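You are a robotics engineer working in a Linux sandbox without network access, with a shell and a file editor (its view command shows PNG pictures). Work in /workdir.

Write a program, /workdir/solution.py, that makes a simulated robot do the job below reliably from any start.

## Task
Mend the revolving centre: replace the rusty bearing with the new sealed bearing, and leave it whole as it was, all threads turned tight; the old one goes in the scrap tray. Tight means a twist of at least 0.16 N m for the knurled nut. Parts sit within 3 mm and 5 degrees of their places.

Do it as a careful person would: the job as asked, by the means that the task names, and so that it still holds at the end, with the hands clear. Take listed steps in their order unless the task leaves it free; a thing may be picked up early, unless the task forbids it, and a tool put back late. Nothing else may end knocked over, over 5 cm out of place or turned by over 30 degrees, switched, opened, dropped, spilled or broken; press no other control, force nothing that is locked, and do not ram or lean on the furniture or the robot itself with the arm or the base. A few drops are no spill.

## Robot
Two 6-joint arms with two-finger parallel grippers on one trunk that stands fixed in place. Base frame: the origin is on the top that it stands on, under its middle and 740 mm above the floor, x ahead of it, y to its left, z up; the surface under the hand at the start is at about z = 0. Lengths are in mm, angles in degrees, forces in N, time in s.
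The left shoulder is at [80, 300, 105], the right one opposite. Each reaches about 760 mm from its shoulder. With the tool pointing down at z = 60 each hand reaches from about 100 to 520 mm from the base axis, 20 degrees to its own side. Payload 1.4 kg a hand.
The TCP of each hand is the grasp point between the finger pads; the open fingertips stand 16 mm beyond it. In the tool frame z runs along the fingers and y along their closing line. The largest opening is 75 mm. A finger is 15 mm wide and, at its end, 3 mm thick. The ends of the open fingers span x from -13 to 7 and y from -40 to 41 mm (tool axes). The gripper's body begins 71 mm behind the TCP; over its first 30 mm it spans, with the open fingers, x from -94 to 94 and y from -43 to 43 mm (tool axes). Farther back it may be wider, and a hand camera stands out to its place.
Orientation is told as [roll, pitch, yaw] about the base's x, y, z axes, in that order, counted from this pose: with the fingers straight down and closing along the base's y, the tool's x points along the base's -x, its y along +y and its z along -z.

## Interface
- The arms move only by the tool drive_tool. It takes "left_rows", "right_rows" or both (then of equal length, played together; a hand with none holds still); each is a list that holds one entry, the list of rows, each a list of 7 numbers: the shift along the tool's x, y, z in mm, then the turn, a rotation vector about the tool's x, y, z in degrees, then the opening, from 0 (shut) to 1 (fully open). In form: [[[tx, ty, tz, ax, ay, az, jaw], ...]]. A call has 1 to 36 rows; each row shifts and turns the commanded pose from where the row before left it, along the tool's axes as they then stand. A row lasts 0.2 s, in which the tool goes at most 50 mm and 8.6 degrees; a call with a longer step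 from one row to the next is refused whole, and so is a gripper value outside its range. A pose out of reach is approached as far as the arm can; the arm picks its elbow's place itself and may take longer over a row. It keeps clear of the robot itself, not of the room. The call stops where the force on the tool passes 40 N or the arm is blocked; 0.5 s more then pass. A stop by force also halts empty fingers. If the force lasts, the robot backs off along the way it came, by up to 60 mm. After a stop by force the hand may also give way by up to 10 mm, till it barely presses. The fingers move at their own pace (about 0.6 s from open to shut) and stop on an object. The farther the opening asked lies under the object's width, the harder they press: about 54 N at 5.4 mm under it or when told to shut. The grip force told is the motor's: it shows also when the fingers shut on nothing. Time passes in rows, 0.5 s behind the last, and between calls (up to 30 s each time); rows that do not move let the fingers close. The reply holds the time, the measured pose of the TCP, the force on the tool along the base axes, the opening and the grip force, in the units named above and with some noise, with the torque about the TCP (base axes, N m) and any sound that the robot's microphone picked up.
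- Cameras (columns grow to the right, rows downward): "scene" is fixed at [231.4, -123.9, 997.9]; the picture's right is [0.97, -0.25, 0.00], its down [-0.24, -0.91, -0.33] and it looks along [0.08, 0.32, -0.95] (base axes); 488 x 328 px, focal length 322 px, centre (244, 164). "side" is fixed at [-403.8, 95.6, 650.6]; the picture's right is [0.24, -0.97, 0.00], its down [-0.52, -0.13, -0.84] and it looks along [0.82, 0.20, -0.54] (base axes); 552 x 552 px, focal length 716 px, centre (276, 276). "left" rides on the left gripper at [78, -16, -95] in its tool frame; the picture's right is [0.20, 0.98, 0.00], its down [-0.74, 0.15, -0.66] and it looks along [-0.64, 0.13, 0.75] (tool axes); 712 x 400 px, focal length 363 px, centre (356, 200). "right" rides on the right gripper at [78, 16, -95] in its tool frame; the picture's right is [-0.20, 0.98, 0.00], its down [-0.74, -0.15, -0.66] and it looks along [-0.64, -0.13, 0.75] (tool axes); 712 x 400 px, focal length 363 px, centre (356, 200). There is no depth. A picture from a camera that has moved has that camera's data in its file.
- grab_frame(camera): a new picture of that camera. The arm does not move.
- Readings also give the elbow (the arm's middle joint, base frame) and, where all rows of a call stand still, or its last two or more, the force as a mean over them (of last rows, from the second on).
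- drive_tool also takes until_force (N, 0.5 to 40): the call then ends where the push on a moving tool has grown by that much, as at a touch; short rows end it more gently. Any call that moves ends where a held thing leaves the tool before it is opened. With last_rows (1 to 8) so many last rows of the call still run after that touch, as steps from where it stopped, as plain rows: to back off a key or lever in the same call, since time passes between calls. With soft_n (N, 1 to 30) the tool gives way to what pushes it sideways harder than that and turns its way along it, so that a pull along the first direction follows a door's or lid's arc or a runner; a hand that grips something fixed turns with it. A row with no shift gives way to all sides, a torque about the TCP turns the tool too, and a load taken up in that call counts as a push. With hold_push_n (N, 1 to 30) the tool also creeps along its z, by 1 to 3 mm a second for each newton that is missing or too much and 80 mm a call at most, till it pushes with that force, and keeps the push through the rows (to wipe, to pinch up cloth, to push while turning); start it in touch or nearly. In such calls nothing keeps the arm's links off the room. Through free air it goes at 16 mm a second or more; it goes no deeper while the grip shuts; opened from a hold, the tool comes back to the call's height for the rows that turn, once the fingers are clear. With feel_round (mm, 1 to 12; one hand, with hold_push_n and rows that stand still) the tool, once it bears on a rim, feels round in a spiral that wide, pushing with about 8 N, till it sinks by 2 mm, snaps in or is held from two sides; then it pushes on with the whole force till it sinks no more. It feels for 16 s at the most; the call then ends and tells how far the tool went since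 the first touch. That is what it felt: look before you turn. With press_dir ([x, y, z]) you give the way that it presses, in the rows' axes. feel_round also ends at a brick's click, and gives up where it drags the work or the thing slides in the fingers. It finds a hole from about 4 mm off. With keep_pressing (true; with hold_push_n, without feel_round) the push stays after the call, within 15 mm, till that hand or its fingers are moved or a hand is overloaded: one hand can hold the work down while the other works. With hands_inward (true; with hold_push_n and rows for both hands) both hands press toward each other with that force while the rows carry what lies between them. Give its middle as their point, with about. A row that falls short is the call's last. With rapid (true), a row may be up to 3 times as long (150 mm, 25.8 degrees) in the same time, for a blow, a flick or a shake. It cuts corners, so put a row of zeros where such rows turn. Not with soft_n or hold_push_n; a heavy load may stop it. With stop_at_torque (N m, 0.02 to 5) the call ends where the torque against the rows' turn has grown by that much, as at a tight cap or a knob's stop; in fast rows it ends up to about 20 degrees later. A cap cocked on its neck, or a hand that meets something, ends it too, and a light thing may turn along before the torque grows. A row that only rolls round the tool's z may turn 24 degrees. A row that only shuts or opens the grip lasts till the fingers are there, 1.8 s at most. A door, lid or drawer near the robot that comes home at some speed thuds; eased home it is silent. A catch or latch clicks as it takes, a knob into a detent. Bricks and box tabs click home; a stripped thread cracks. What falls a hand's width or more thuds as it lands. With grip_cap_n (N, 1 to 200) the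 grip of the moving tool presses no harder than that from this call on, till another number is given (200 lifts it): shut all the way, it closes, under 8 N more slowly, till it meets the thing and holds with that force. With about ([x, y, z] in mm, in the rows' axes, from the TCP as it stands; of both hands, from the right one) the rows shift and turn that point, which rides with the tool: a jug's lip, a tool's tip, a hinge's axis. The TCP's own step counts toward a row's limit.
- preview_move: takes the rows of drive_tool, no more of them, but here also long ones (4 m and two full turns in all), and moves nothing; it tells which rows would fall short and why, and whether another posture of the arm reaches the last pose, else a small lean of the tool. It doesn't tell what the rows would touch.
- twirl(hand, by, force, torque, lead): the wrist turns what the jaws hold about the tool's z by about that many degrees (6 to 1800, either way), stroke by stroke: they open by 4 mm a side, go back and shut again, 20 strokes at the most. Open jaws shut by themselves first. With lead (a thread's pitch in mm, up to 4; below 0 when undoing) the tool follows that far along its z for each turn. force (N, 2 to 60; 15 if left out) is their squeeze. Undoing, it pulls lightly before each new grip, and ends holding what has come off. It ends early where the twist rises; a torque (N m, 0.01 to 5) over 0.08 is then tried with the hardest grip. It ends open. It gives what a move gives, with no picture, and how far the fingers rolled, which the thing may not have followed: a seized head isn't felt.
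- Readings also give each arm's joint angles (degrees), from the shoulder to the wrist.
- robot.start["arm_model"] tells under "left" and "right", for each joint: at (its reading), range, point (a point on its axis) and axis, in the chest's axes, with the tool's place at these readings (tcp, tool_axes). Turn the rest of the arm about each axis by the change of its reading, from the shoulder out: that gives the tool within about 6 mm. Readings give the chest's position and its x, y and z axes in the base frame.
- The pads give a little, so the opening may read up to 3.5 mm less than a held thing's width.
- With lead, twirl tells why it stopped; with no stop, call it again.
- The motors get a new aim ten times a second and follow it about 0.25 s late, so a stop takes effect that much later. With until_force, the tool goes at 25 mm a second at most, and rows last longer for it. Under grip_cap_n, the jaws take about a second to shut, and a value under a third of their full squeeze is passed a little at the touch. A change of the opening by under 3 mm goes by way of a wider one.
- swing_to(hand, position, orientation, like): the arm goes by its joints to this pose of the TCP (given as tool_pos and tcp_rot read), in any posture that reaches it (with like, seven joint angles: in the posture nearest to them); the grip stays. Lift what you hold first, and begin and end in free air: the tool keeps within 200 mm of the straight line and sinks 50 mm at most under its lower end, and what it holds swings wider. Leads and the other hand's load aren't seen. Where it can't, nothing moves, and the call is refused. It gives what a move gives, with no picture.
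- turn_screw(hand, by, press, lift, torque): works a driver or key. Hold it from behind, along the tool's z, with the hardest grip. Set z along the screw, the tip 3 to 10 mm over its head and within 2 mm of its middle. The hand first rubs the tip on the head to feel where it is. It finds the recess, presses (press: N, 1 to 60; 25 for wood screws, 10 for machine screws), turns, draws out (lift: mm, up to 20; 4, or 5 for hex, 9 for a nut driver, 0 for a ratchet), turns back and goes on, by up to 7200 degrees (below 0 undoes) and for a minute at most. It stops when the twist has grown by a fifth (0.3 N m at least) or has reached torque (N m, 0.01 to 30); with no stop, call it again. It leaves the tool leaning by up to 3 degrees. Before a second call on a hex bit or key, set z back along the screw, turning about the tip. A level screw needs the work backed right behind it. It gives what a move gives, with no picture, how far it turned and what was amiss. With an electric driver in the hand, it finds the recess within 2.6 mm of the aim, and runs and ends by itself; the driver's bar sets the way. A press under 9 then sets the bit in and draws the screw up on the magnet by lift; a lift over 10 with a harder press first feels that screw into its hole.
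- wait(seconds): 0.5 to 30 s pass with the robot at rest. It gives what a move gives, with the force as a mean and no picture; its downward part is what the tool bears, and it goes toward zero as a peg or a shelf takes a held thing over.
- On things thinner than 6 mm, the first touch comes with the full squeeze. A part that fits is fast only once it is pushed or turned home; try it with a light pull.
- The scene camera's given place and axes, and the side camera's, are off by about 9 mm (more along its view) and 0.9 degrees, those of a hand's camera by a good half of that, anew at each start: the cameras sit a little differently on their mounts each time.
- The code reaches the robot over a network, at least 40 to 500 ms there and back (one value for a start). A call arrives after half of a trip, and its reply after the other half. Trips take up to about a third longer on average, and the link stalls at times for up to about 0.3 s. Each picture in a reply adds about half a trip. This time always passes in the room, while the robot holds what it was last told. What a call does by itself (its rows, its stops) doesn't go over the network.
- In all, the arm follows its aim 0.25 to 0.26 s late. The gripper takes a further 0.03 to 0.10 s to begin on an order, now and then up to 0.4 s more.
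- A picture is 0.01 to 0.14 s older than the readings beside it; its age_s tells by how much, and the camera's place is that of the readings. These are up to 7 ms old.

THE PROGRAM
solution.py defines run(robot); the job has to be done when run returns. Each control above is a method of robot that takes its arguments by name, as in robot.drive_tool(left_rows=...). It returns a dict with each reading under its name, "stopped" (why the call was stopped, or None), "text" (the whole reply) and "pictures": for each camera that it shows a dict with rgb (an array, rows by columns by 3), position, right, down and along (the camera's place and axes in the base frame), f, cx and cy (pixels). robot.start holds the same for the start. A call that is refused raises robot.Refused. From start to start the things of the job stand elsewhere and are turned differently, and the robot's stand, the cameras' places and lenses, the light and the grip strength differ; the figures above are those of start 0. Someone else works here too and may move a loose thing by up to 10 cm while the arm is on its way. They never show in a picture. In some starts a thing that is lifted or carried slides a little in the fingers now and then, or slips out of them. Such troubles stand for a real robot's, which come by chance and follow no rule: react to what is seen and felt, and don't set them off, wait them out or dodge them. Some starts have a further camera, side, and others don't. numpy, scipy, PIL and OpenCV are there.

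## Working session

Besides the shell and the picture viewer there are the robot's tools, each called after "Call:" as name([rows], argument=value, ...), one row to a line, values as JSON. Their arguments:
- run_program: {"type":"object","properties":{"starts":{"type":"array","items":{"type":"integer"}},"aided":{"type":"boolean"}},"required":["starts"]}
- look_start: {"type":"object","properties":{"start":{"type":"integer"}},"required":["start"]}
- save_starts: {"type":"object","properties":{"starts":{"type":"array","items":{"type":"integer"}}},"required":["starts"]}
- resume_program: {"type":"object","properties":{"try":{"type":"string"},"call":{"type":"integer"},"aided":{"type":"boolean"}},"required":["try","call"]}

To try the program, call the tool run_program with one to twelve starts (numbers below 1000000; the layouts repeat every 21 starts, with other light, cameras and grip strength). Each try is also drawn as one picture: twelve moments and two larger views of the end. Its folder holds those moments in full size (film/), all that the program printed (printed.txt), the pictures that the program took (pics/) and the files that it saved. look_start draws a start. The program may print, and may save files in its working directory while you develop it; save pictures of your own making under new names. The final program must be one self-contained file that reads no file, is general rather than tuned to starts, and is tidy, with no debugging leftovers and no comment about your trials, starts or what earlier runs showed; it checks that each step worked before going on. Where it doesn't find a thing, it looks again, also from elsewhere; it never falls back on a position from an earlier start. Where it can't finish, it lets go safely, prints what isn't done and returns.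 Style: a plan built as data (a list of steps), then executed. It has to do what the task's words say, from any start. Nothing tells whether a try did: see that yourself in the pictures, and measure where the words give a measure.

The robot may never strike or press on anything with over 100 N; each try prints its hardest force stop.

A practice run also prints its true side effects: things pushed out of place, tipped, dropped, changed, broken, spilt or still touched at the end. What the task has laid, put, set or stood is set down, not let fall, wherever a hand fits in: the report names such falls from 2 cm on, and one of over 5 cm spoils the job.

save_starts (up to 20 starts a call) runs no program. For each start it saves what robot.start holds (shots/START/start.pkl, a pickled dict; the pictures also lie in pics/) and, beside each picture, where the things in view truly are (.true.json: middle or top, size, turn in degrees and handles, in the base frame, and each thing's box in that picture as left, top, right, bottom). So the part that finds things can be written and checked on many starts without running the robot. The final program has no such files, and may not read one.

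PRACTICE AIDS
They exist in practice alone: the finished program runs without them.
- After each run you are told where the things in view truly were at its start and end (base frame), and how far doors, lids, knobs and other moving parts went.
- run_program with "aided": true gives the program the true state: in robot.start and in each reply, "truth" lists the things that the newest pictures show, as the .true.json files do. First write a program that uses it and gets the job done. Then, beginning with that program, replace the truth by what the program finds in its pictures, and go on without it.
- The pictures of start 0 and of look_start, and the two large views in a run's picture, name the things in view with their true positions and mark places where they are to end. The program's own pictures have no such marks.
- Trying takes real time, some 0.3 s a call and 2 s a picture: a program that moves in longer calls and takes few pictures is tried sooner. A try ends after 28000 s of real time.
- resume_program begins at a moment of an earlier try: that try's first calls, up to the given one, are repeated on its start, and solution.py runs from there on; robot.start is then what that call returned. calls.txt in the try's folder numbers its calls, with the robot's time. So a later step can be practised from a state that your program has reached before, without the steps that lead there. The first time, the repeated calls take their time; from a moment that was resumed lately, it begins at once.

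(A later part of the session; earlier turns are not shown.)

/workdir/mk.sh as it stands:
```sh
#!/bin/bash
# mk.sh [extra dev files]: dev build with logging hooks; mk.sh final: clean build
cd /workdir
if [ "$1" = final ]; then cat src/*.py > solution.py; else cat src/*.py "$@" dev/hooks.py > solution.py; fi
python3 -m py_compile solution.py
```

```bash
cd /workdir && cat src/d_arm.py src/e_room.py
```

```text
# --------------------------------------------------------------------- arm

FULL_OPENING = 75.0
GRASP = pose((0, 0, 19), FINGERS_DOWN)  # a well held part, in the tool frame
PINCH = np.array([0, 0, 10])  # the middle of the pads' hold on it


class Setback(Exception):
    """A step didn't work."""


def pitched(pitch):
    """The grasp with the part turned about the fingers' closing line."""
    return pose(PINCH, turn((0, pitch, 0))) @ shifted(GRASP, -PINCH)


def pitch_of(grasp):
    return heading(-grasp[[2, 0], 2])


def over(where, z, yaw, grasp=GRASP):
    """The tool's pose when it holds a part upright over the place, its bottom at z."""
    return standing(*where[:2, 3], z, yaw) @ inv(grasp)


def partway(start, end, share):
    swing = turn_vector(end[:3, :3] @ start[:3, :3].T)
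    return pose(start[:3, 3] + share * (end[:3, 3] - start[:3, 3]), turn(share * swing) @ start[:3, :3])


class Kinematics:
    """The arm's joints, by the model that the robot gives."""

    def __init__(self, model, chest):
        self.at, self.limits = np.array(model["at"]), np.array(model["range"]).T
        self.points, self.axes = np.add(model["point"], chest), np.array(model["axis"])
        axes = Rotation.from_matrix(np.transpose(model["tool_axes"])).as_matrix()
        self.tool = pose(np.add(model["tcp"], chest), axes)
        self.root = self.points[0, :2]

    def forward(self, joints):
        """The tool's pose, its change with each joint, and a point on each joint."""
        moved, points, axes = np.eye(4), [], []
        for point, axis, angle in zip(self.points, self.axes, joints - self.at):
            points.append(carry(moved, point))
            axes.append(moved[:3, :3] @ axis)
            turned = turn(axis * angle)
            moved = moved @ pose(point - turned @ point, turned)
        tool, points = moved @ self.tool, np.array(points)
        return tool, np.c_[np.radians(np.cross(axes, tool[:3, 3] - points)), axes].T, points

    def inverse(self, goal):
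        """The joint angles, limits aside, that put the tool there; None if it is too far."""
        joints = self.at.copy()
        joints[0] = heading(goal[:2, 3] - self.root) * self.axes[0, 2]
        for _ in range(25):
            tool, change, _ = self.forward(joints)
            miss = np.r_[goal[:3, 3] - tool[:3, 3], turn_vector(goal[:3, :3] @ tool[:3, :3].T)]
            if np.abs(miss).max() < 0.02:
                return joints
            step = np.linalg.lstsq(change, miss, rcond=1e-4)[0]
            joints += step * min(1, 25 / np.abs(step).max())
        return None

    def leeway(self, joints):
        """How far the joints are from their limits."""
        if joints is None:
            return -np.inf
        return np.minimum(joints - self.limits[0], self.limits[1] - joints)[self.axes.any(axis=1)].min()


class Lean:
    """How the hand's true tilt (about x and y) and height differ from the readings.

    It is learnt from the pictures, as offsets of the joints plus a part that
    changes smoothly from place to place, plus the joints' play.
    """
    OFFSETS = np.array([1.5, 1.5, 0.0, 1.5, 3.0, 3.0, 3.0])
    SMOOTH, EXTENT, PLAY = np.array([0.6, 0.6, 2.0]), 120.0, np.array([0.3, 0.3, 0.8])

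    def __init__(self, kinematics):
        self.kinematics = kinematics
        self.postures, self.values, self.covariance = [], np.zeros(0), np.zeros((0, 0))

    def posture(self, joints):
        tool, change, _ = self.kinematics.forward(joints)
        return tool[:3, 3], change[[3, 4, 2]] * self.OFFSETS

    def shared(self, one, others):
        blocks = [one[1] @ other[1].T
                  + np.diag(self.SMOOTH ** 2) * np.exp(-0.5 * (norm(one[0] - other[0]) / self.EXTENT) ** 2)
                  for other in others]
        return np.hstack([np.zeros((3, 0))] + blocks)

    def expect(self, joints):
        """The mean and covariance of the difference at these joint angles."""
        here = self.posture(joints)
        shared = self.shared(here, self.postures)
        gain = np.linalg.solve(self.covariance, shared.T).T
        return gain @ self.values, self.shared(here, [here]) - gain @ shared.T + np.diag(self.PLAY ** 2)

    def learn(self, joints, value, doubt):
        here = self.posture(joints)
        shared = self.shared(here, self.postures)
        own = self.shared(here, [here]) + np.diag(self.PLAY ** 2) + doubt
        self.covariance = np.block([[self.covariance, shared.T], [shared, own]])
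        self.postures.append(here)
        self.values = np.r_[self.values, value]

    @staticmethod
    def applied(tool, lean):
        return pose(tool[:3, 3] + lean[2] * UP, turn((lean[0], lean[1], 0)) @ tool[:3, :3])


class Arm:
    """One arm with its gripper and camera. Goals are true poses; aims are poses as the arm reads them."""
    WIGGLE = np.array([1.6, -2.0, 0.0, 2.6, -1.6, 1.4, 0.0])

    def __init__(self, robot, side):
        self.robot, self.side, self.reply = robot, side, robot.start
        self.kinematics = Kinematics(robot.start["arm_model"][side], robot.start["chest position"])
        self.root = standing(*self.kinematics.root)
        self.lean = Lean(self.kinematics)
        self.aim, self.opening = self.read_pose, FULL_OPENING
        self.mount, self.calibrated = inv(self.read_pose) @ View(robot.start["pictures"][side]).pose, False

    def reading(self, name):
        return np.array(self.reply[f"{self.side}_{name}"], float)

    @property
    def read_pose(self):
        axes = Rotation.from_euler("xyz", self.reading("tcp_rot"), degrees=True).as_matrix()
        return pose(self.reading("tool_pos"), axes @ FINGERS_DOWN)

    @property
    def joints(self):
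        return self.reading("joint angles")

    @property
    def width(self):
        return float(self.reading("grip_width"))

    @property
    def tool(self):
        return Lean.applied(self.read_pose, self.lean.expect(self.joints)[0])

    @property
    def yaw(self):
        return heading(self.tool[:3, 1]) - 90

    def azimuth(self, where):
        return heading(where[:3, 3] - self.root[:3, 3])

    def aim_for(self, goal):
        """The aim for a goal, with the fingers leaning outward if the joints need that."""
        tip, across = (goal @ GRASP)[:3, 3], toward(self.azimuth(goal) + 90)
        for angle in np.r_[0:10, 10:61:2]:
            leaned = pose(tip, turn(-angle * across)) @ shifted(goal, -tip)
            joints = self.kinematics.inverse(leaned)
            if joints is not None:
                aim = Lean.applied(leaned, -self.lean.expect(joints)[0])
                if self.kinematics.leeway(self.kinematics.inverse(aim)) > 3:
                    return aim
        raise Setback("the place is out of reach")

    def attained(self, goal):
        """The true pose that the tool takes for a goal, and two points of the wrist."""
        aim = self.aim_for(goal)
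        joints = self.kinematics.inverse(aim)
        return Lean.applied(aim, self.lean.expect(joints)[0]), self.kinematics.forward(joints)[2][4:6]

    def faces(self, goal, where):
        """Whether the camera has the place in its picture when the tool is at the goal."""
        seen = inv(self.attained(goal)[0] @ self.mount) @ where
        return (np.abs(seen[:2, 3]) < np.multiply((0.8, 0.47), seen[2, 3])).all()

    def way(self, goals, pace):
        """Aims that lead through the goals, at most `pace` apart."""
        aims = [self.aim]
        for goal in goals:
            start, end = aims[-1], self.aim_for(goal)
            step = inv(start) @ end
            count = int(max(norm(step[:3, 3]) / pace, norm(turn_vector(step[:3, :3])) / 8)) + 1
            aims += [partway(start, end, row / count) for row in range(1, count + 1)]
        return aims[1:]

    def wiggled(self, aims, sizes):
        """The aims with all joints swinging to and fro, which frees them of their friction."""
        change = self.kinematics.forward(self.kinematics.inverse(aims[-1]))[1] @ self.WIGGLE
        swings = np.outer(sizes * (-1) ** np.arange(len(aims)), change)
        return [pose(aim[:3, 3] + swing[:3], turn(swing[3:]) @ aim[:3, :3]) for aim, swing in zip(aims, swings)]

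    def rows(self, aims):
        steps = [inv(start) @ end for start, end in zip([self.aim] + aims, aims)]
        rows = [np.r_[step[:3, 3], turn_vector(step[:3, :3]), self.opening / FULL_OPENING].tolist() for step in steps]
        return {f"{self.side}_rows": [rows]}

    def free(self, aims):
        """Whether the arm keeps clear of the rest of the robot at these aims."""
        return "would meet" not in self.robot.preview_move(**self.rows(aims))["text"]

    def reaches(self, route, descent, margin):
        """Whether the arm is free on the route, and to wiggle within the margin round the descent."""
        try:
            aims = [self.aim_for(goal) for goal in route[::len(route) // 10 + 1] + descent]
            for goal, yaw in product(descent[-3::2], range(0, 360, 90)):
                beside = shifted(goal, margin * toward(self.azimuth(goal) + yaw) - 5 * UP)
                aims += self.wiggled([self.aim_for(beside)] * 2, 1)
            return self.free(aims)
        except (Setback, self.robot.Refused):
            return False

    def back_off(self):
        """Step away from the part of the robot that is in the way."""
        steps = [20 * toward(yaw) + 8 * UP for yaw in range(0, 360, 45)]
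        if steps := [step for step in steps if self.free([shifted(self.aim, step)])]:
            self.reply = self.robot.drive_tool(**self.rows([shifted(self.aim, np.mean(steps, axis=0))]))
            self.aim = self.read_pose

    def follow(self, aims, **options):
        """Drive through the aims, a row each."""
        for first in range(0, len(aims), 36):
            chunk = aims[first:first + 36]
            self.reply = self.robot.drive_tool(**self.rows(chunk), **options)
            if (stopped := self.reply["stopped"]) or "out of reach" in self.reply["text"]:
                self.aim = self.read_pose
                if "would meet" in self.reply["text"]:
                    self.back_off()
                raise Setback(stopped or "the arm falls short")
            self.aim = chunk[-1]

    def move(self, *goals, pace=20):
        self.follow(self.way(goals, pace))

    def ease(self, goal, pace=1.5):
        """Creep to the goal with a slight wiggle, which keeps the hand on its line."""
        aims = self.way([goal], pace)
        self.follow(self.wiggled(aims, 0.45) + aims[-1:])

    def settle(self, goal, tolerance):
        """Move to the goal in free air, and trim the command till the hand rests there."""
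        aim, trim = self.aim_for(goal), pose()
        for trial in range(4):
            miss = norm((self.read_pose @ GRASP - aim @ GRASP)[:3, 3] * (1, 1, 0.6))
            if trial == 3 and miss > tolerance + 3:
                self.aim = trim @ aim
                raise Setback("the hand doesn't get there")
            if trial:
                self.aim = partway(aim, self.read_pose, 0.5 + 0.5 * ramp(miss, 1, 4))
                trim = trim @ aim @ inv(self.aim)
            if miss < tolerance and norm(turn_vector((inv(aim) @ self.read_pose)[:3, :3])) < 3 or trial == 3:
                return
            self.follow(self.way([goal], 15) + self.wiggled([aim] * 14, np.linspace(1, 0.3, 14)) + [aim])

    def open(self, opening):
        """Stop pushing and open the fingers."""
        self.follow([partway(self.aim, shifted(self.read_pose, 3 * UP), row / 3) for row in (1, 2, 3)])
        self.opening = min(opening, FULL_OPENING)
        self.follow([self.aim] * 3)

    def shut(self, force):
        self.opening = 0
        self.follow([self.aim] * 4, grip_cap_n=force)

    def grips(self, part):
        return self.opening == 0 and -3.5 < self.width - 2 * part.radius < 2

    def view(self):
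        view = View(self.robot.grab_frame(camera=self.side)["pictures"][self.side])
        if not self.calibrated:
            self.calibrate(view)
        view.pose = self.tool @ self.mount
        view.blockers = [(Fingers(self.width), inv(self.mount))]
        return view

    def calibrate(self, view):
        """Find how the camera sits on the hand, from the open fingers in its picture."""
        fit = view.find(Fingers(self.width),
                        lambda guess: inv(self.mount @ pose(guess[:3] * (3.5, 3.5, 7), turn(0.4 * guess[3:]))),
                        np.outer(np.linspace(-4, 4, 41), np.eye(6)[2]), 45, kept=8)
        if fit.score > 0.6:
            self.mount, self.calibrated = inv(fit.pose), True

    def sight(self, view, shape, expected, doubt, height=0.0, fallen=False):
        """The pose of a thing that stands near the expected one, truest at that height on it, or None.

        A fallen thing may lie any way round. The sight also teaches the lean,
        and sets the view's pose by the thing.
        """
        read, (lean, covariance) = self.read_pose, self.lean.expect(self.joints)
        spread = np.linalg.cholesky(covariance)

        def thing(guess):
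            moved = shifted(expected, (*doubt * guess[3:5], 0))
            return shape.tumbled(moved, (*180 * guess[5:], 0)) if fallen else moved @ standing(0, 0, 0, 4 * guess[5])

        def place(guess):
            return inv(Lean.applied(read, lean + spread @ guess[:3]) @ self.mount) @ thing(guess)

        guesses = scattered(int(6 * doubt + 6 * spread[2, 2]), np.ones(6))
        if fallen:
            guesses = np.pad(tumbles(expected) / 180, ((1, 0), (5, 0)))
        fit = view.find(shape, place, guesses, int(15 + 3 * doubt), 60 if fallen else 3 + len(guesses) // 25)
        if fit.score < 0.5 or norm(fit.guess[:3]) > 6:
            return None
        after = inv(inv(fit.information + np.eye(len(fit.guess)))[:3, :3])
        alone = inv(after - 0.999 * np.eye(3))
        self.lean.learn(self.joints, lean + spread @ alone @ after @ fit.guess[:3], spread @ alone @ spread.T)
        found = thing(fit.guess)
        found[:2, 3] = carry(self.tool @ self.mount @ fit.pose, height * UP)[:2]
        view.pose = found @ inv(fit.pose)
        return found


# -------------------------------------------------------------------- room

TRAVEL = 136.0  # a carried part's bottom is this high
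PITCHES = (0, 13, -13, 26, -26, 39, -39, 46, -46)


def hand_points():
    """Points that fill the closing fingers, the gripper's body and the camera, in the tool frame."""
    points = np.mgrid[-90:100:12, -88:89:12.5, -107:17:12].reshape(3, -1).T
    x, y, z = np.abs(points + (45, 0, 89)).T
    fingers = np.any([Fingers(opening).holds(points, 2) for opening in (25, 50, FULL_OPENING)], axis=0)
    return points[fingers | (z < 20) & ((x < 46) | (y < 30))]


def risk(gap):
    """The cost of passing a thing at that gap."""
    return 400 / min(gap, 28) if gap > 9 else np.inf


@cache
def enclosing_planes(thing):
    """For each of the thing's hulls, planes that touch it at its faces, edges and corners."""
    slants = [turn(yaw * UP) @ turn((0, slant, 0))[:, 2] for yaw in range(0, 360, 45) for slant in (0, 45, 90)]
    planes = []
    for hull in thing.hulls:
        normals = np.unique(np.vstack([ConvexHull(hull).equations[:, :3], slants]).round(3), axis=0)
        planes.append(np.c_[normals, -(hull @ normals.T).max(axis=0)])
    return planes


class Room:
    """Where the things were last seen, and how much room they leave."""
    HAND = hand_points()
    TRUNK = Round([(0, 52), (45, 52)]), Round([(0, 22), (900, 22)])
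    SHOULDER = Round([(0, 42), (45, 42)])

    def __init__(self, arms):
        self.places, self.tried = {}, []
        self.fixed = [(part, pose()) for part in self.TRUNK] + [(self.SHOULDER, arm.root) for arm in arms]

    def gaps(self, points, but=None):
        """How far each point is from the nearest thing."""
        things = [(thing, where) for thing, where in chain(self.fixed, self.places.items()) if thing is not but]
        hulls = [planes @ inv(where) for thing, where in things for planes in enclosing_planes(thing)]
        return np.min([(points @ planes[:, :3].T + planes[:, 3]).max(axis=-1) for planes in hulls], axis=0)

    def clearance(self, arm, goals, but=None):
        """The least gap that the hand and wrist leave at these goals. The fingers may come nearer than the rest."""
        try:
            tools, wrists = zip(*map(arm.attained, goals))
        except Setback:
            return -np.inf
        hands, fingers = np.array([carry(tool, self.HAND) for tool in tools]), self.HAND[:, 2] > -60
        return min((self.gaps(hands, but) + 5 * fingers).min(), self.gaps(np.array(wrists)).min() - 55,
                   hands[:, ~fingers, 2].min())

    def best_stance(self, arm, where, but, cost):
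        """The hand's yaw and pitch of least cost and risk on its way down to the place, or None."""
        stances, heights = [], np.r_[TRAVEL, where[2, 3] + (85, 50, 22, 0)]
        for turned, pitch in product(range(-130, 131, 10), PITCHES):
            yaw, twist = arm.azimuth(where) + turned, 0.03 * abs(turned)
            stances.append((twist + cost(over(where, where[2, 3], yaw, pitched(pitch))), twist, yaw, pitch))
        best, choice = np.inf, None
        for least, twist, yaw, pitch in sorted(stances):
            if least + risk(np.inf) >= best:
                break
            descent = [over(where, z, yaw, pitched(pitch)) for z in heights]
            if least + risk(gap := self.clearance(arm, descent, but)) >= best:
                continue
            total = risk(gap) + twist + cost(arm.attained(descent[-1])[0])
            route = total < best and self.route(arm, where, yaw)
            for margin, total in ((16, total), (6, total + risk(gap))):
                if route and total < best and arm.reaches(route, descent, margin):
                    best, choice = total, (yaw, pitch)
        return choice

    def route(self, arm, where, yaw, z=TRAVEL):
        """Goals at that height from the hand to the place, on a bend if need be; none if all ways are barred."""
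        start = arm.tool @ GRASP
        shares = np.linspace(0, 1, int(apart(start, where) / 40) + 4)
        turns = [wrapped(arm.yaw - arm.azimuth(start)), wrapped(yaw - arm.azimuth(where))]
        nearest = np.clip(min(apart(start, arm.root), apart(where, arm.root)), 118, 150)
        for bend in (0, 40, 100, 200, -60):
            goals = []
            for share in shares:
                point = partway(start, where, share)
                reach = max(apart(point, arm.root) - bend * np.sin(np.pi * share), nearest)
                point = arm.root @ standing(0, 0, 0, arm.azimuth(point)) @ standing(reach, 0)
                goals.append(over(point, z, arm.azimuth(point) + np.interp(share, (0, 1), turns)))
            if self.clearance(arm, goals) > min(5, self.clearance(arm, goals[:1]) - 3):
                return goals
        return []

    def free_spot(self, arms, roomy):
        """A free place on the table near the centre that these arms reach. A roomy one lets the hand pitch."""
        room, nearest = (130, 290) if roomy else (85, 190)
        spots = np.mgrid[165:500:15, -600:600:15, 5:6].reshape(3, -1).T
        merit = np.minimum(self.gaps(spots), room) - 0.1 * norm(spots - self.places[FOOT][:3, 3], axis=1)
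        for arm in arms:
            reach = norm(spots - arm.root[:3, 3], axis=1)
            merit -= 2 * np.abs(reach - reach.clip(nearest, 370))
        for where in self.tried:
            merit -= np.maximum(100 - norm(spots - where[:3, 3], axis=1), 0)
        return standing(*spots[merit.argmax(), :2])
```

```bash
cd /workdir && ./mk.sh && cat dev/hooks.py && cat dev/pull.py && cat dev/sum.sh
```

```text
# ---- dev hooks
import pickle as _pk,os as _os,sys as _sys,time as _time
np.set_printoptions(precision=1,suppress=True,linewidth=200)
_LOG=[];_N=[0];_R=[None]
def _name(shape):
    if isinstance(shape,Stack): return '+'.join(_name(s) for s,_ in shape.layers)
    return next((k for k,v in globals().items() if v is shape),type(shape).__name__)
def _stack(skip=('follow','move','call','attempt','run','_find','_sight','<module>')):
    f=_sys._getframe(2);n=[]
    while f and f.f_code.co_name!='attempt':
        if f.f_code.co_name not in skip and f.f_code.co_name[0]!='_': n.append(f.f_code.co_name)
        f=f.f_back
    return n
_vi=View.__init__
def _init(s,p):
    _vi(s,p);_N[0]+=1;s.n=_N[0];s.pic=p;s.call=_R[0].n if _R[0] else 0
    _os.makedirs('v',exist_ok=True);cv2.imwrite(f'v/{s.n}.png',np.ascontiguousarray(s.pic['rgb'][...,::-1]))
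View.__init__=_init
_vf=View.find
def _find(s,shape,place,*a,**k):
    f=_vf(s,shape,place,*a,**k);by=_stack()
    pack=lambda x:('F',x.half*2) if isinstance(x,Fingers) else ('S',[(pack(a),z) for a,z in x.layers]) if isinstance(x,Stack) else ('N',_name(x))
    if 'candidates' in by: return f
    _LOG.append(dict(n=s.n,by=by,pic={k:v for k,v in s.pic.items() if k!='rgb'},cam=s.pose,name=_name(shape),shape=pack(shape),pose=f.pose,score=f.score,guess=f.guess,info=f.information,blockers=[(pack(a),T) for a,T in s.blockers],**getattr(s,'extra',{})))
    x=''
    if by[0]=='view': H=s.extra['mount']@f.pose;x=f'held {H[:3,3]} {turn_vector(H[:3,:3]@FINGERS_DOWN)}'
    if by[0]=='see': x=f'z {(s.pose@f.pose)[2,3]:.1f}'
    print(f'    fit#{len(_LOG)-1} v{s.n} {by[0]} {_name(shape)} {f.score:.2f} g',f.guess,x)
    return f
View.find=_find
_av=Arm.view
def _view(s,*a,**k):
    v=_av(s,*a,**k);v.extra=dict(read=s.read_pose,joints=s.joints,mount=s.mount,side=s.side,width=s.width);return v
Arm.view=_view
_as=Arm.sight
def _sight(s,*a,**k):
    T=_as(s,*a,**k);print('    sight',_show(T),'grasp at',(s.tool@GRASP)[:3,3],'lean',s.lean.expect(s.joints)[0]);return T
Arm.sight=_sight
def _show(r):
    if isinstance(r,np.ndarray) and r.shape==(4,4): return f'{r[:3,3]}@{heading(r[:3,0]):.0f}'+(f'/{tilt(r):.0f}' if r[2,2]<.99 else '')
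    if isinstance(r,(list,tuple)): return '('+' '.join(_show(x) for x in r[:3])+')'
    return f'{r:.2f}' if isinstance(r,float) else str(r)
def _trace(cls,name):
    g=getattr(cls,name)
    def _f(s,*a,**k):
        r=g(s,*a,**k);print('   ',name,f'v{s.view.n}' if cls is Overview else '',_name(a[0]) if a and name=='candidates' else '',_show(r));return r
    setattr(cls,name,_f)
for _c,_n in((Overview,'candidates'),(Overview,'tray'),(Overview,'leaflet'),(Overview,'bare'),(Room,'best_stance'),(Room,'free_spot'),(Job,'held_offset')):
    if hasattr(_c,_n): _trace(_c,_n)
class _Robot:
    def __init__(s,r): s.r=r;s.start=r.start;s.Refused=r.Refused;s.n=0;_R[0]=s;s.last={}
    def __getattr__(s,name):
        def call(**k):
            s.n+=1;r=getattr(s.r,name)(**k)
            if name in('grab_frame','preview_move'):
                for t in r.get('truth') or []:
                    if 'centre' in t and s.last.get(t['name'])!=(key:=(t['centre'],t['tilt'],t['yaw'])): s.last[t['name']]=key;print('      TRUE',t['name'],*key)
                return r
            h=k.get('hand','right' if 'right_rows' in k else 'left');rows=k.pop(h+'_rows',[[]])[0];k.pop('hand',0)
            extra={a:str(b)[:110] for a,b in r.items() if not a.startswith('stopped in') and a not in('text','t','truth','pictures','chest position','chest axes') and not a.startswith(('left_','right_')) and 'joints allow' not in a and b}
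            print(f'  c{s.n} t{r["t"]:.0f} {h[0]} {"<".join(_stack()[:2])} {len(rows)}',np.array(r[h+'_tool_pos']),np.array(r[h+'_tcp_rot']),'F',np.array(r[h+'_ft_force']),'Tz',r[h+'_wrist_torque'][2],'w',r[h+'_grip_width'],r[h+'_grasp_force'],extra or '')
            return r
        return call
_run=run
def run(robot):
    t=_time.process_time()
    try: _run(_Robot(robot))
    except Exception: print(__import__('traceback').format_exc())
    finally:
        _pk.dump(_LOG,open('fits.pkl','wb'));print('cpu',round(_time.process_time()-t),'views',_N[0]);print('\n'*2500)
import glob,re,sys,numpy as np,collections
H=collections.defaultdict(list)
for d in sorted(glob.glob(f'/workdir/runs/{sys.argv[1]}_start*')):
    C=[(m[1],float(m[2].split()[2]),float(m[3].split()[2])) for l in open(d+'/printed.txt') if (m:=re.match(r'  c\d+ t\d+ . (\S+) \d+ \[(.*?)\] .* F \[(.*?)\]',l))]
    for a,b,c in zip(C,C[1:],C[2:]):
        if b[0] in('ease<unscrew','ease<comes_off'): H[a[0],c[0][:4]].append(round(b[1]-a[1],1))
for k,v in H.items(): v=sorted(v);print(k,len(v),v[:8],v[len(v)//2],v[-8:])
#!/bin/bash
# sum.sh NNN [width lines]: setbacks of the runs
for d in /workdir/runs/$1_*; do echo "== $(basename $d) done $(grep -c '^Done' $d/printed.txt) $(grep '^cpu' $d/printed.txt)"; grep -nE "^(Setback|Not|Trace|Looking)" $d/printed.txt | grep -v "^[0-9]*:Looking further: the part isn't where" | sed -E "s/Setback in '(.{0,16})[^']*'/ \1/; s/stopped in row [0-9]+ .(left|right) hand.: //" | cut -c1-${2:-80} | uniq -c -f1 | sed 's/^ *//' | head -${3:-7}; done
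```

```bash
cd /workdir && cat src/a_geometry.py src/b_shapes.py
```

```text
"""Replace the rusty bearing of the revolving centre with the sealed one.

Lengths are in mm and angles in degrees. A pose is a 4 x 4 matrix. Things are
found by fitting the edges of their known shapes to the pictures.
"""
from contextlib import suppress
from functools import cache
from itertools import chain, product

import cv2
import numpy as np
from numpy.linalg import inv, norm
from scipy.spatial import ConvexHull
from scipy.spatial.transform import Rotation

# ---------------------------------------------------------------- geometry

UP = np.array([0.0, 0.0, 1.0])
FINGERS_DOWN = np.diag([-1.0, 1.0, -1.0])


def turn(vector):
    """The rotation matrix of a rotation vector."""
    return cv2.Rodrigues(np.radians(np.array(vector, float)))[0]


def turn_vector(axes):
    return Rotation.from_matrix(axes).as_rotvec(degrees=True)


def pose(position=(0, 0, 0), axes=np.eye(3)):
    result = np.eye(4)
    result[:3, :3], result[:3, 3] = axes, position
    return result


def standing(x, y, z=0.0, yaw=0.0):
    return pose((x, y, z), turn((0, 0, yaw)))


def shifted(start, shift):
    return pose(shift) @ start


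def carry(by, points):
    return np.asarray(points, float) @ by[:3, :3].T + by[:3, 3]


def heading(vector):
    return np.degrees(np.arctan2(vector[1], vector[0]))


def toward(yaw):
    return turn(yaw * UP)[:, 0]


def wrapped(angle):
    return (angle + 180) % 360 - 180


def apart(one, other):
    """The level distance between two poses."""
    return norm(one[:2, 3] - other[:2, 3])


def ramp(values, none, full):
    return np.clip((values - none) / (full - none), 0, 1)


def tilt(where):
    """The angle between the pose's z axis and that of its frame."""
    return np.degrees(np.arctan2(norm(where[:2, 2]), where[2, 2]))


# ------------------------------------------------------------------ shapes
# A shape lists its edges as rows of point, tangent and tone. Seen from the eye
# an edge runs anticlockwise round its inner side; the tone tells how that side
# differs from the outer one. Its hulls are sets of points that together enclose it.

ANY, DARK, BRIGHT, BLUE, NOT_BLUE = range(5)
TONES = np.array([[0, 0, 0], [-0.3, -0.75, -0.6], [0.58, 0.58, 0.58], [-0.8, -0.4, 1.0], [0.8, 0.4, -1.0]])


def corners(x, y, height):
    """The corners of a box that stands round the origin."""
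    return np.array(list(product((-x, x), (-y, y), (0, height))))


def line(a, b, count, tone=ANY):
    a, b = np.array(a, float), np.array(b, float)
    share = (np.arange(count)[:, None] + 0.5) / count
    return np.c_[a + share * (b - a), np.tile([*(b - a) / norm(b - a), tone], (count, 1))]


def circle(radius, z, tone=ANY, x=0.0):
    count = int(8 + 2.2 * radius)
    angle = np.arange(count) * 2 * np.pi / count
    cos, sin, one = np.cos(angle), np.sin(angle), np.ones(count)
    return np.c_[x + radius * cos, radius * sin, z * one, -sin, cos, 0 * one, tone * one]


def box_outline(middle, half, radius, eye, tone, spacing=3.5):
    """The outline of a box whose edges are rounded by the radius."""
    half = np.array(half, float) - radius
    edges = []
    for along, one, other in ((0, 1, 2), (1, 2, 0), (2, 0, 1)):
        axis = np.eye(3)[along]
        for signs in ((1, 1), (1, -1), (-1, 1), (-1, -1)):
            corner = np.zeros(3)
            corner[[one, other]] = signs
            centre = middle + corner * half
            sight = (eye - centre) * (1 - axis)
            if sight[one] * signs[0] * sight[other] * signs[1] >= 0:
                continue
            out = np.zeros(3)
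            out[[one, other]] = np.abs(sight[[other, one]]) * signs / norm(sight)
            way = axis * half * np.sign(sight[one] * out[other] - sight[other] * out[one])
            centre = centre + radius * out
            edges.append(line(centre - way, centre + way, int(2 * half[along] / spacing) + 1, tone))
    return edges


class Round:
    """A turned part about its z axis, from the (z, radius) corners of its outside and bore.

    Its flank is a tilt at which it may be laid on the table when it can't be stood up.
    """

    def __init__(self, outside, bore=((0, 0),), rims=(), rims_below=(), flank=0):
        self.outside, self.bore, self.flank = np.array(outside, float), np.array(bore, float), flank
        self.height, self.radius = self.outside.max(axis=0)
        self.middle = self.height / 2 * UP
        self.rims = [circle(*rim) for rim in rims]
        self.rims_below = [circle(*rim) * (1, 1, 1, -1, -1, -1, 1) for rim in rims_below]
        self.hulls = [[turn(yaw * UP) @ (radius, 0, z) for z, radius in outside for yaw in range(0, 360, 30)]]

    def lowest(self, where):
        """The height of its lowest point at that pose."""
        return where[2, 3] + (self.outside @ (where[2, 2], -norm(where[:2, 2]))).min()

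    def tumbled(self, where, rotation):
        """Its pose after a rotation about its middle, resting as low as before."""
        turned = where @ pose(self.middle, turn(rotation)) @ pose(-self.middle)
        return shifted(turned, (self.lowest(where) - self.lowest(turned)) * UP)

    def holds(self, points, margin=0.0):
        radius, z = np.hypot(points[..., 0], points[..., 1]), points[..., 2]
        return ((z > self.outside[0, 0] - margin) & (z < self.height + margin)
                & (radius < np.interp(z, *self.outside.T) + margin)
                & (radius >= np.interp(z, *self.bore.T) - margin))

    def edges(self, eye):
        edges = self.rims + (self.rims_below if eye[2] < 0 else [])
        for (z0, r0), (z1, r1) in zip(self.outside, self.outside[1:]):
            if z1 - z0 < 5:
                continue
            cos = (r0 + (r1 - r0) * (eye[2] - z0) / (z1 - z0)) / (norm(eye[:2]) + 1e-9)
            if abs(cos) < 0.95:
                for side in (1, -1):
                    angle = np.arctan2(eye[1], eye[0]) + side * np.arccos(cos)
                    out = np.array([np.cos(angle), np.sin(angle), 0])
                    ends = [r0 * out + z0 * UP, r1 * out + z1 * UP][::side]
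                    edges.append(line(*ends, int((z1 - z0) / 3)))
        return np.vstack(edges)


class Foot:
    """The centre's block, with a bolted lug at each end."""
    BLOCK, ROUNDING = np.array([39.63, 34.62, 15.55]), 2.8
    LUGS = np.array([62.2, 11.8, 3.8])
    BOLT_X, BOLT_RADIUS, BOLT_TOP = 52.33, 4.62, 10.2
    hulls = [corners(40, 35, 31), corners(62, 12, 10)]

    def holds(self, points, margin=0.0):
        beyond = np.abs(points - self.BLOCK[2] * UP) - (self.BLOCK - self.ROUNDING)
        return ((norm(np.maximum(beyond, 0), axis=-1) < self.ROUNDING + margin)
                | (np.abs(points - self.LUGS[2] * UP) < self.LUGS + margin).all(axis=-1))

    def edges(self, eye):
        return np.vstack(
            box_outline(self.BLOCK[2] * UP, self.BLOCK, self.ROUNDING, eye, DARK)
            + box_outline(self.LUGS[2] * UP, self.LUGS, 0.3, eye, DARK, 2.5)
            + [circle(self.BOLT_RADIUS, self.BOLT_TOP, BRIGHT, x) for x in (self.BOLT_X, -self.BOLT_X)])


class Stack:
    """Shapes on one axis, each at its height."""

    def __init__(self, *layers):
        self.layers = layers

    def holds(self, points, margin=0.0):
        return np.any([shape.holds(points - z * UP, margin) for shape, z in self.layers], axis=0)

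    def edges(self, eye):
        return np.vstack([shape.edges(eye - z * UP) + z * np.eye(7)[2] for shape, z in self.layers])


class Fingers:
    """Both fingers at an opening, in the tool frame."""
    FRONT, TIP, HEEL, SLOPE, FLARE = 6.5, 16.1, -5.4, 0.82, 0.5
    THICKNESS = np.array([(-50.0, 23.9), (-10.8, 7.55), (16.1, 2.76)])

    def __init__(self, opening):
        self.half = opening / 2

    def back(self, z):
        return self.HEEL - self.SLOPE * (self.TIP - z)

    def holds(self, points, margin=0.0):
        x, y, z = points[..., 0], np.abs(points[..., 1]) - self.half, points[..., 2]
        return ((z < self.TIP + margin) & (x < self.FRONT + margin) & (x > self.back(z) - margin)
                & (y > -margin) & (y < np.interp(z, *self.THICKNESS.T) + margin))

    def outline(self, side):
        points = [(self.FRONT, self.half + thickness, z) for z, thickness in self.THICKNESS]
        points += [(self.FRONT, self.half, self.TIP), (self.HEEL, self.half, self.TIP),
                   (self.back(-25), self.half + self.FLARE, -25)]
        return (np.array(points) * (1, side, 1))[::side]

    def edges(self, eye):
        return np.vstack([line(a, b, int(2 + 3 * np.sqrt(norm(b - a))), DARK) for side in (1, -1)
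                          for a, b in zip(self.outline(side), self.outline(side)[1:])])


class Leaflet:
    """The leaflet's sloping sheet."""
    SHEET = [(210, 37, 265), (-210, 37, 265), (-210, -96, 2), (210, -96, 2)]
    SIDES = np.vstack([line(a, b, 36, BRIGHT) for a, b in zip(SHEET, SHEET[1:] + SHEET[:1])])
    hulls = [np.vstack([SHEET, corners(210, 96, 2)])]

    def holds(self, points, margin=0.0):
        return np.zeros(points.shape[:-1], bool)

    def edges(self, eye):
        return self.SIDES


class Tray:
    """The scrap tray's four walls."""
    HALF, FLOOR = np.array([75, 55]), 4.0
    hulls = ([corners(3, 55, 30) + (x, 0, 0) for x in (-72, 72)]
             + [corners(75, 3, 30) + (0, y, 0) for y in (-52, 52)])


def bearing(seal_tone, race_tone):
    top, bottom = ([(17.8, z, seal_tone), (13.47, z, race_tone), (10.43, z)] for z in (16, 0))
    return Round([(0, 21), (16, 21)], [(0, 10.43)], [(21, 16), (21, 0)] + top, bottom)


FOOT, LEAFLET, TRAY = Foot(), Leaflet(), Tray()
SPINDLE = Round([(30, 15.7), (50.3, 15.7), (52, 13), (58, 13), (58.01, 10), (72, 10), (74, 8), (74.01, 6),
                 (99, 6), (100, 4), (109.5, 4), (111, 2.9)], rims=[(15.7, 50.3, BRIGHT), (2.9, 111)])
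NUT = Round([(0, 8.5), (5.69, 8.5), (5.7, 12.8), (16, 12.8)], [(0, 4.25)],
            [(12.8, 16), (12.8, 5.7), (4.25, 16), (8.5, 0.3)], [(4.25, 0)])
CONE = Round([(0, 27.5), (21.8, 27.5), (40, 14.47)], [(15, 21.4), (15.01, 6.42)],
             [(27.5, 0), (27.5, 21.8), (14.47, 40), (6.42, 40)], [(21.4, 0), (6.42, 15)], flank=125.6)
SEALED, RUSTY = bearing(BLUE, NOT_BLUE), bearing(DARK, BRIGHT)
```

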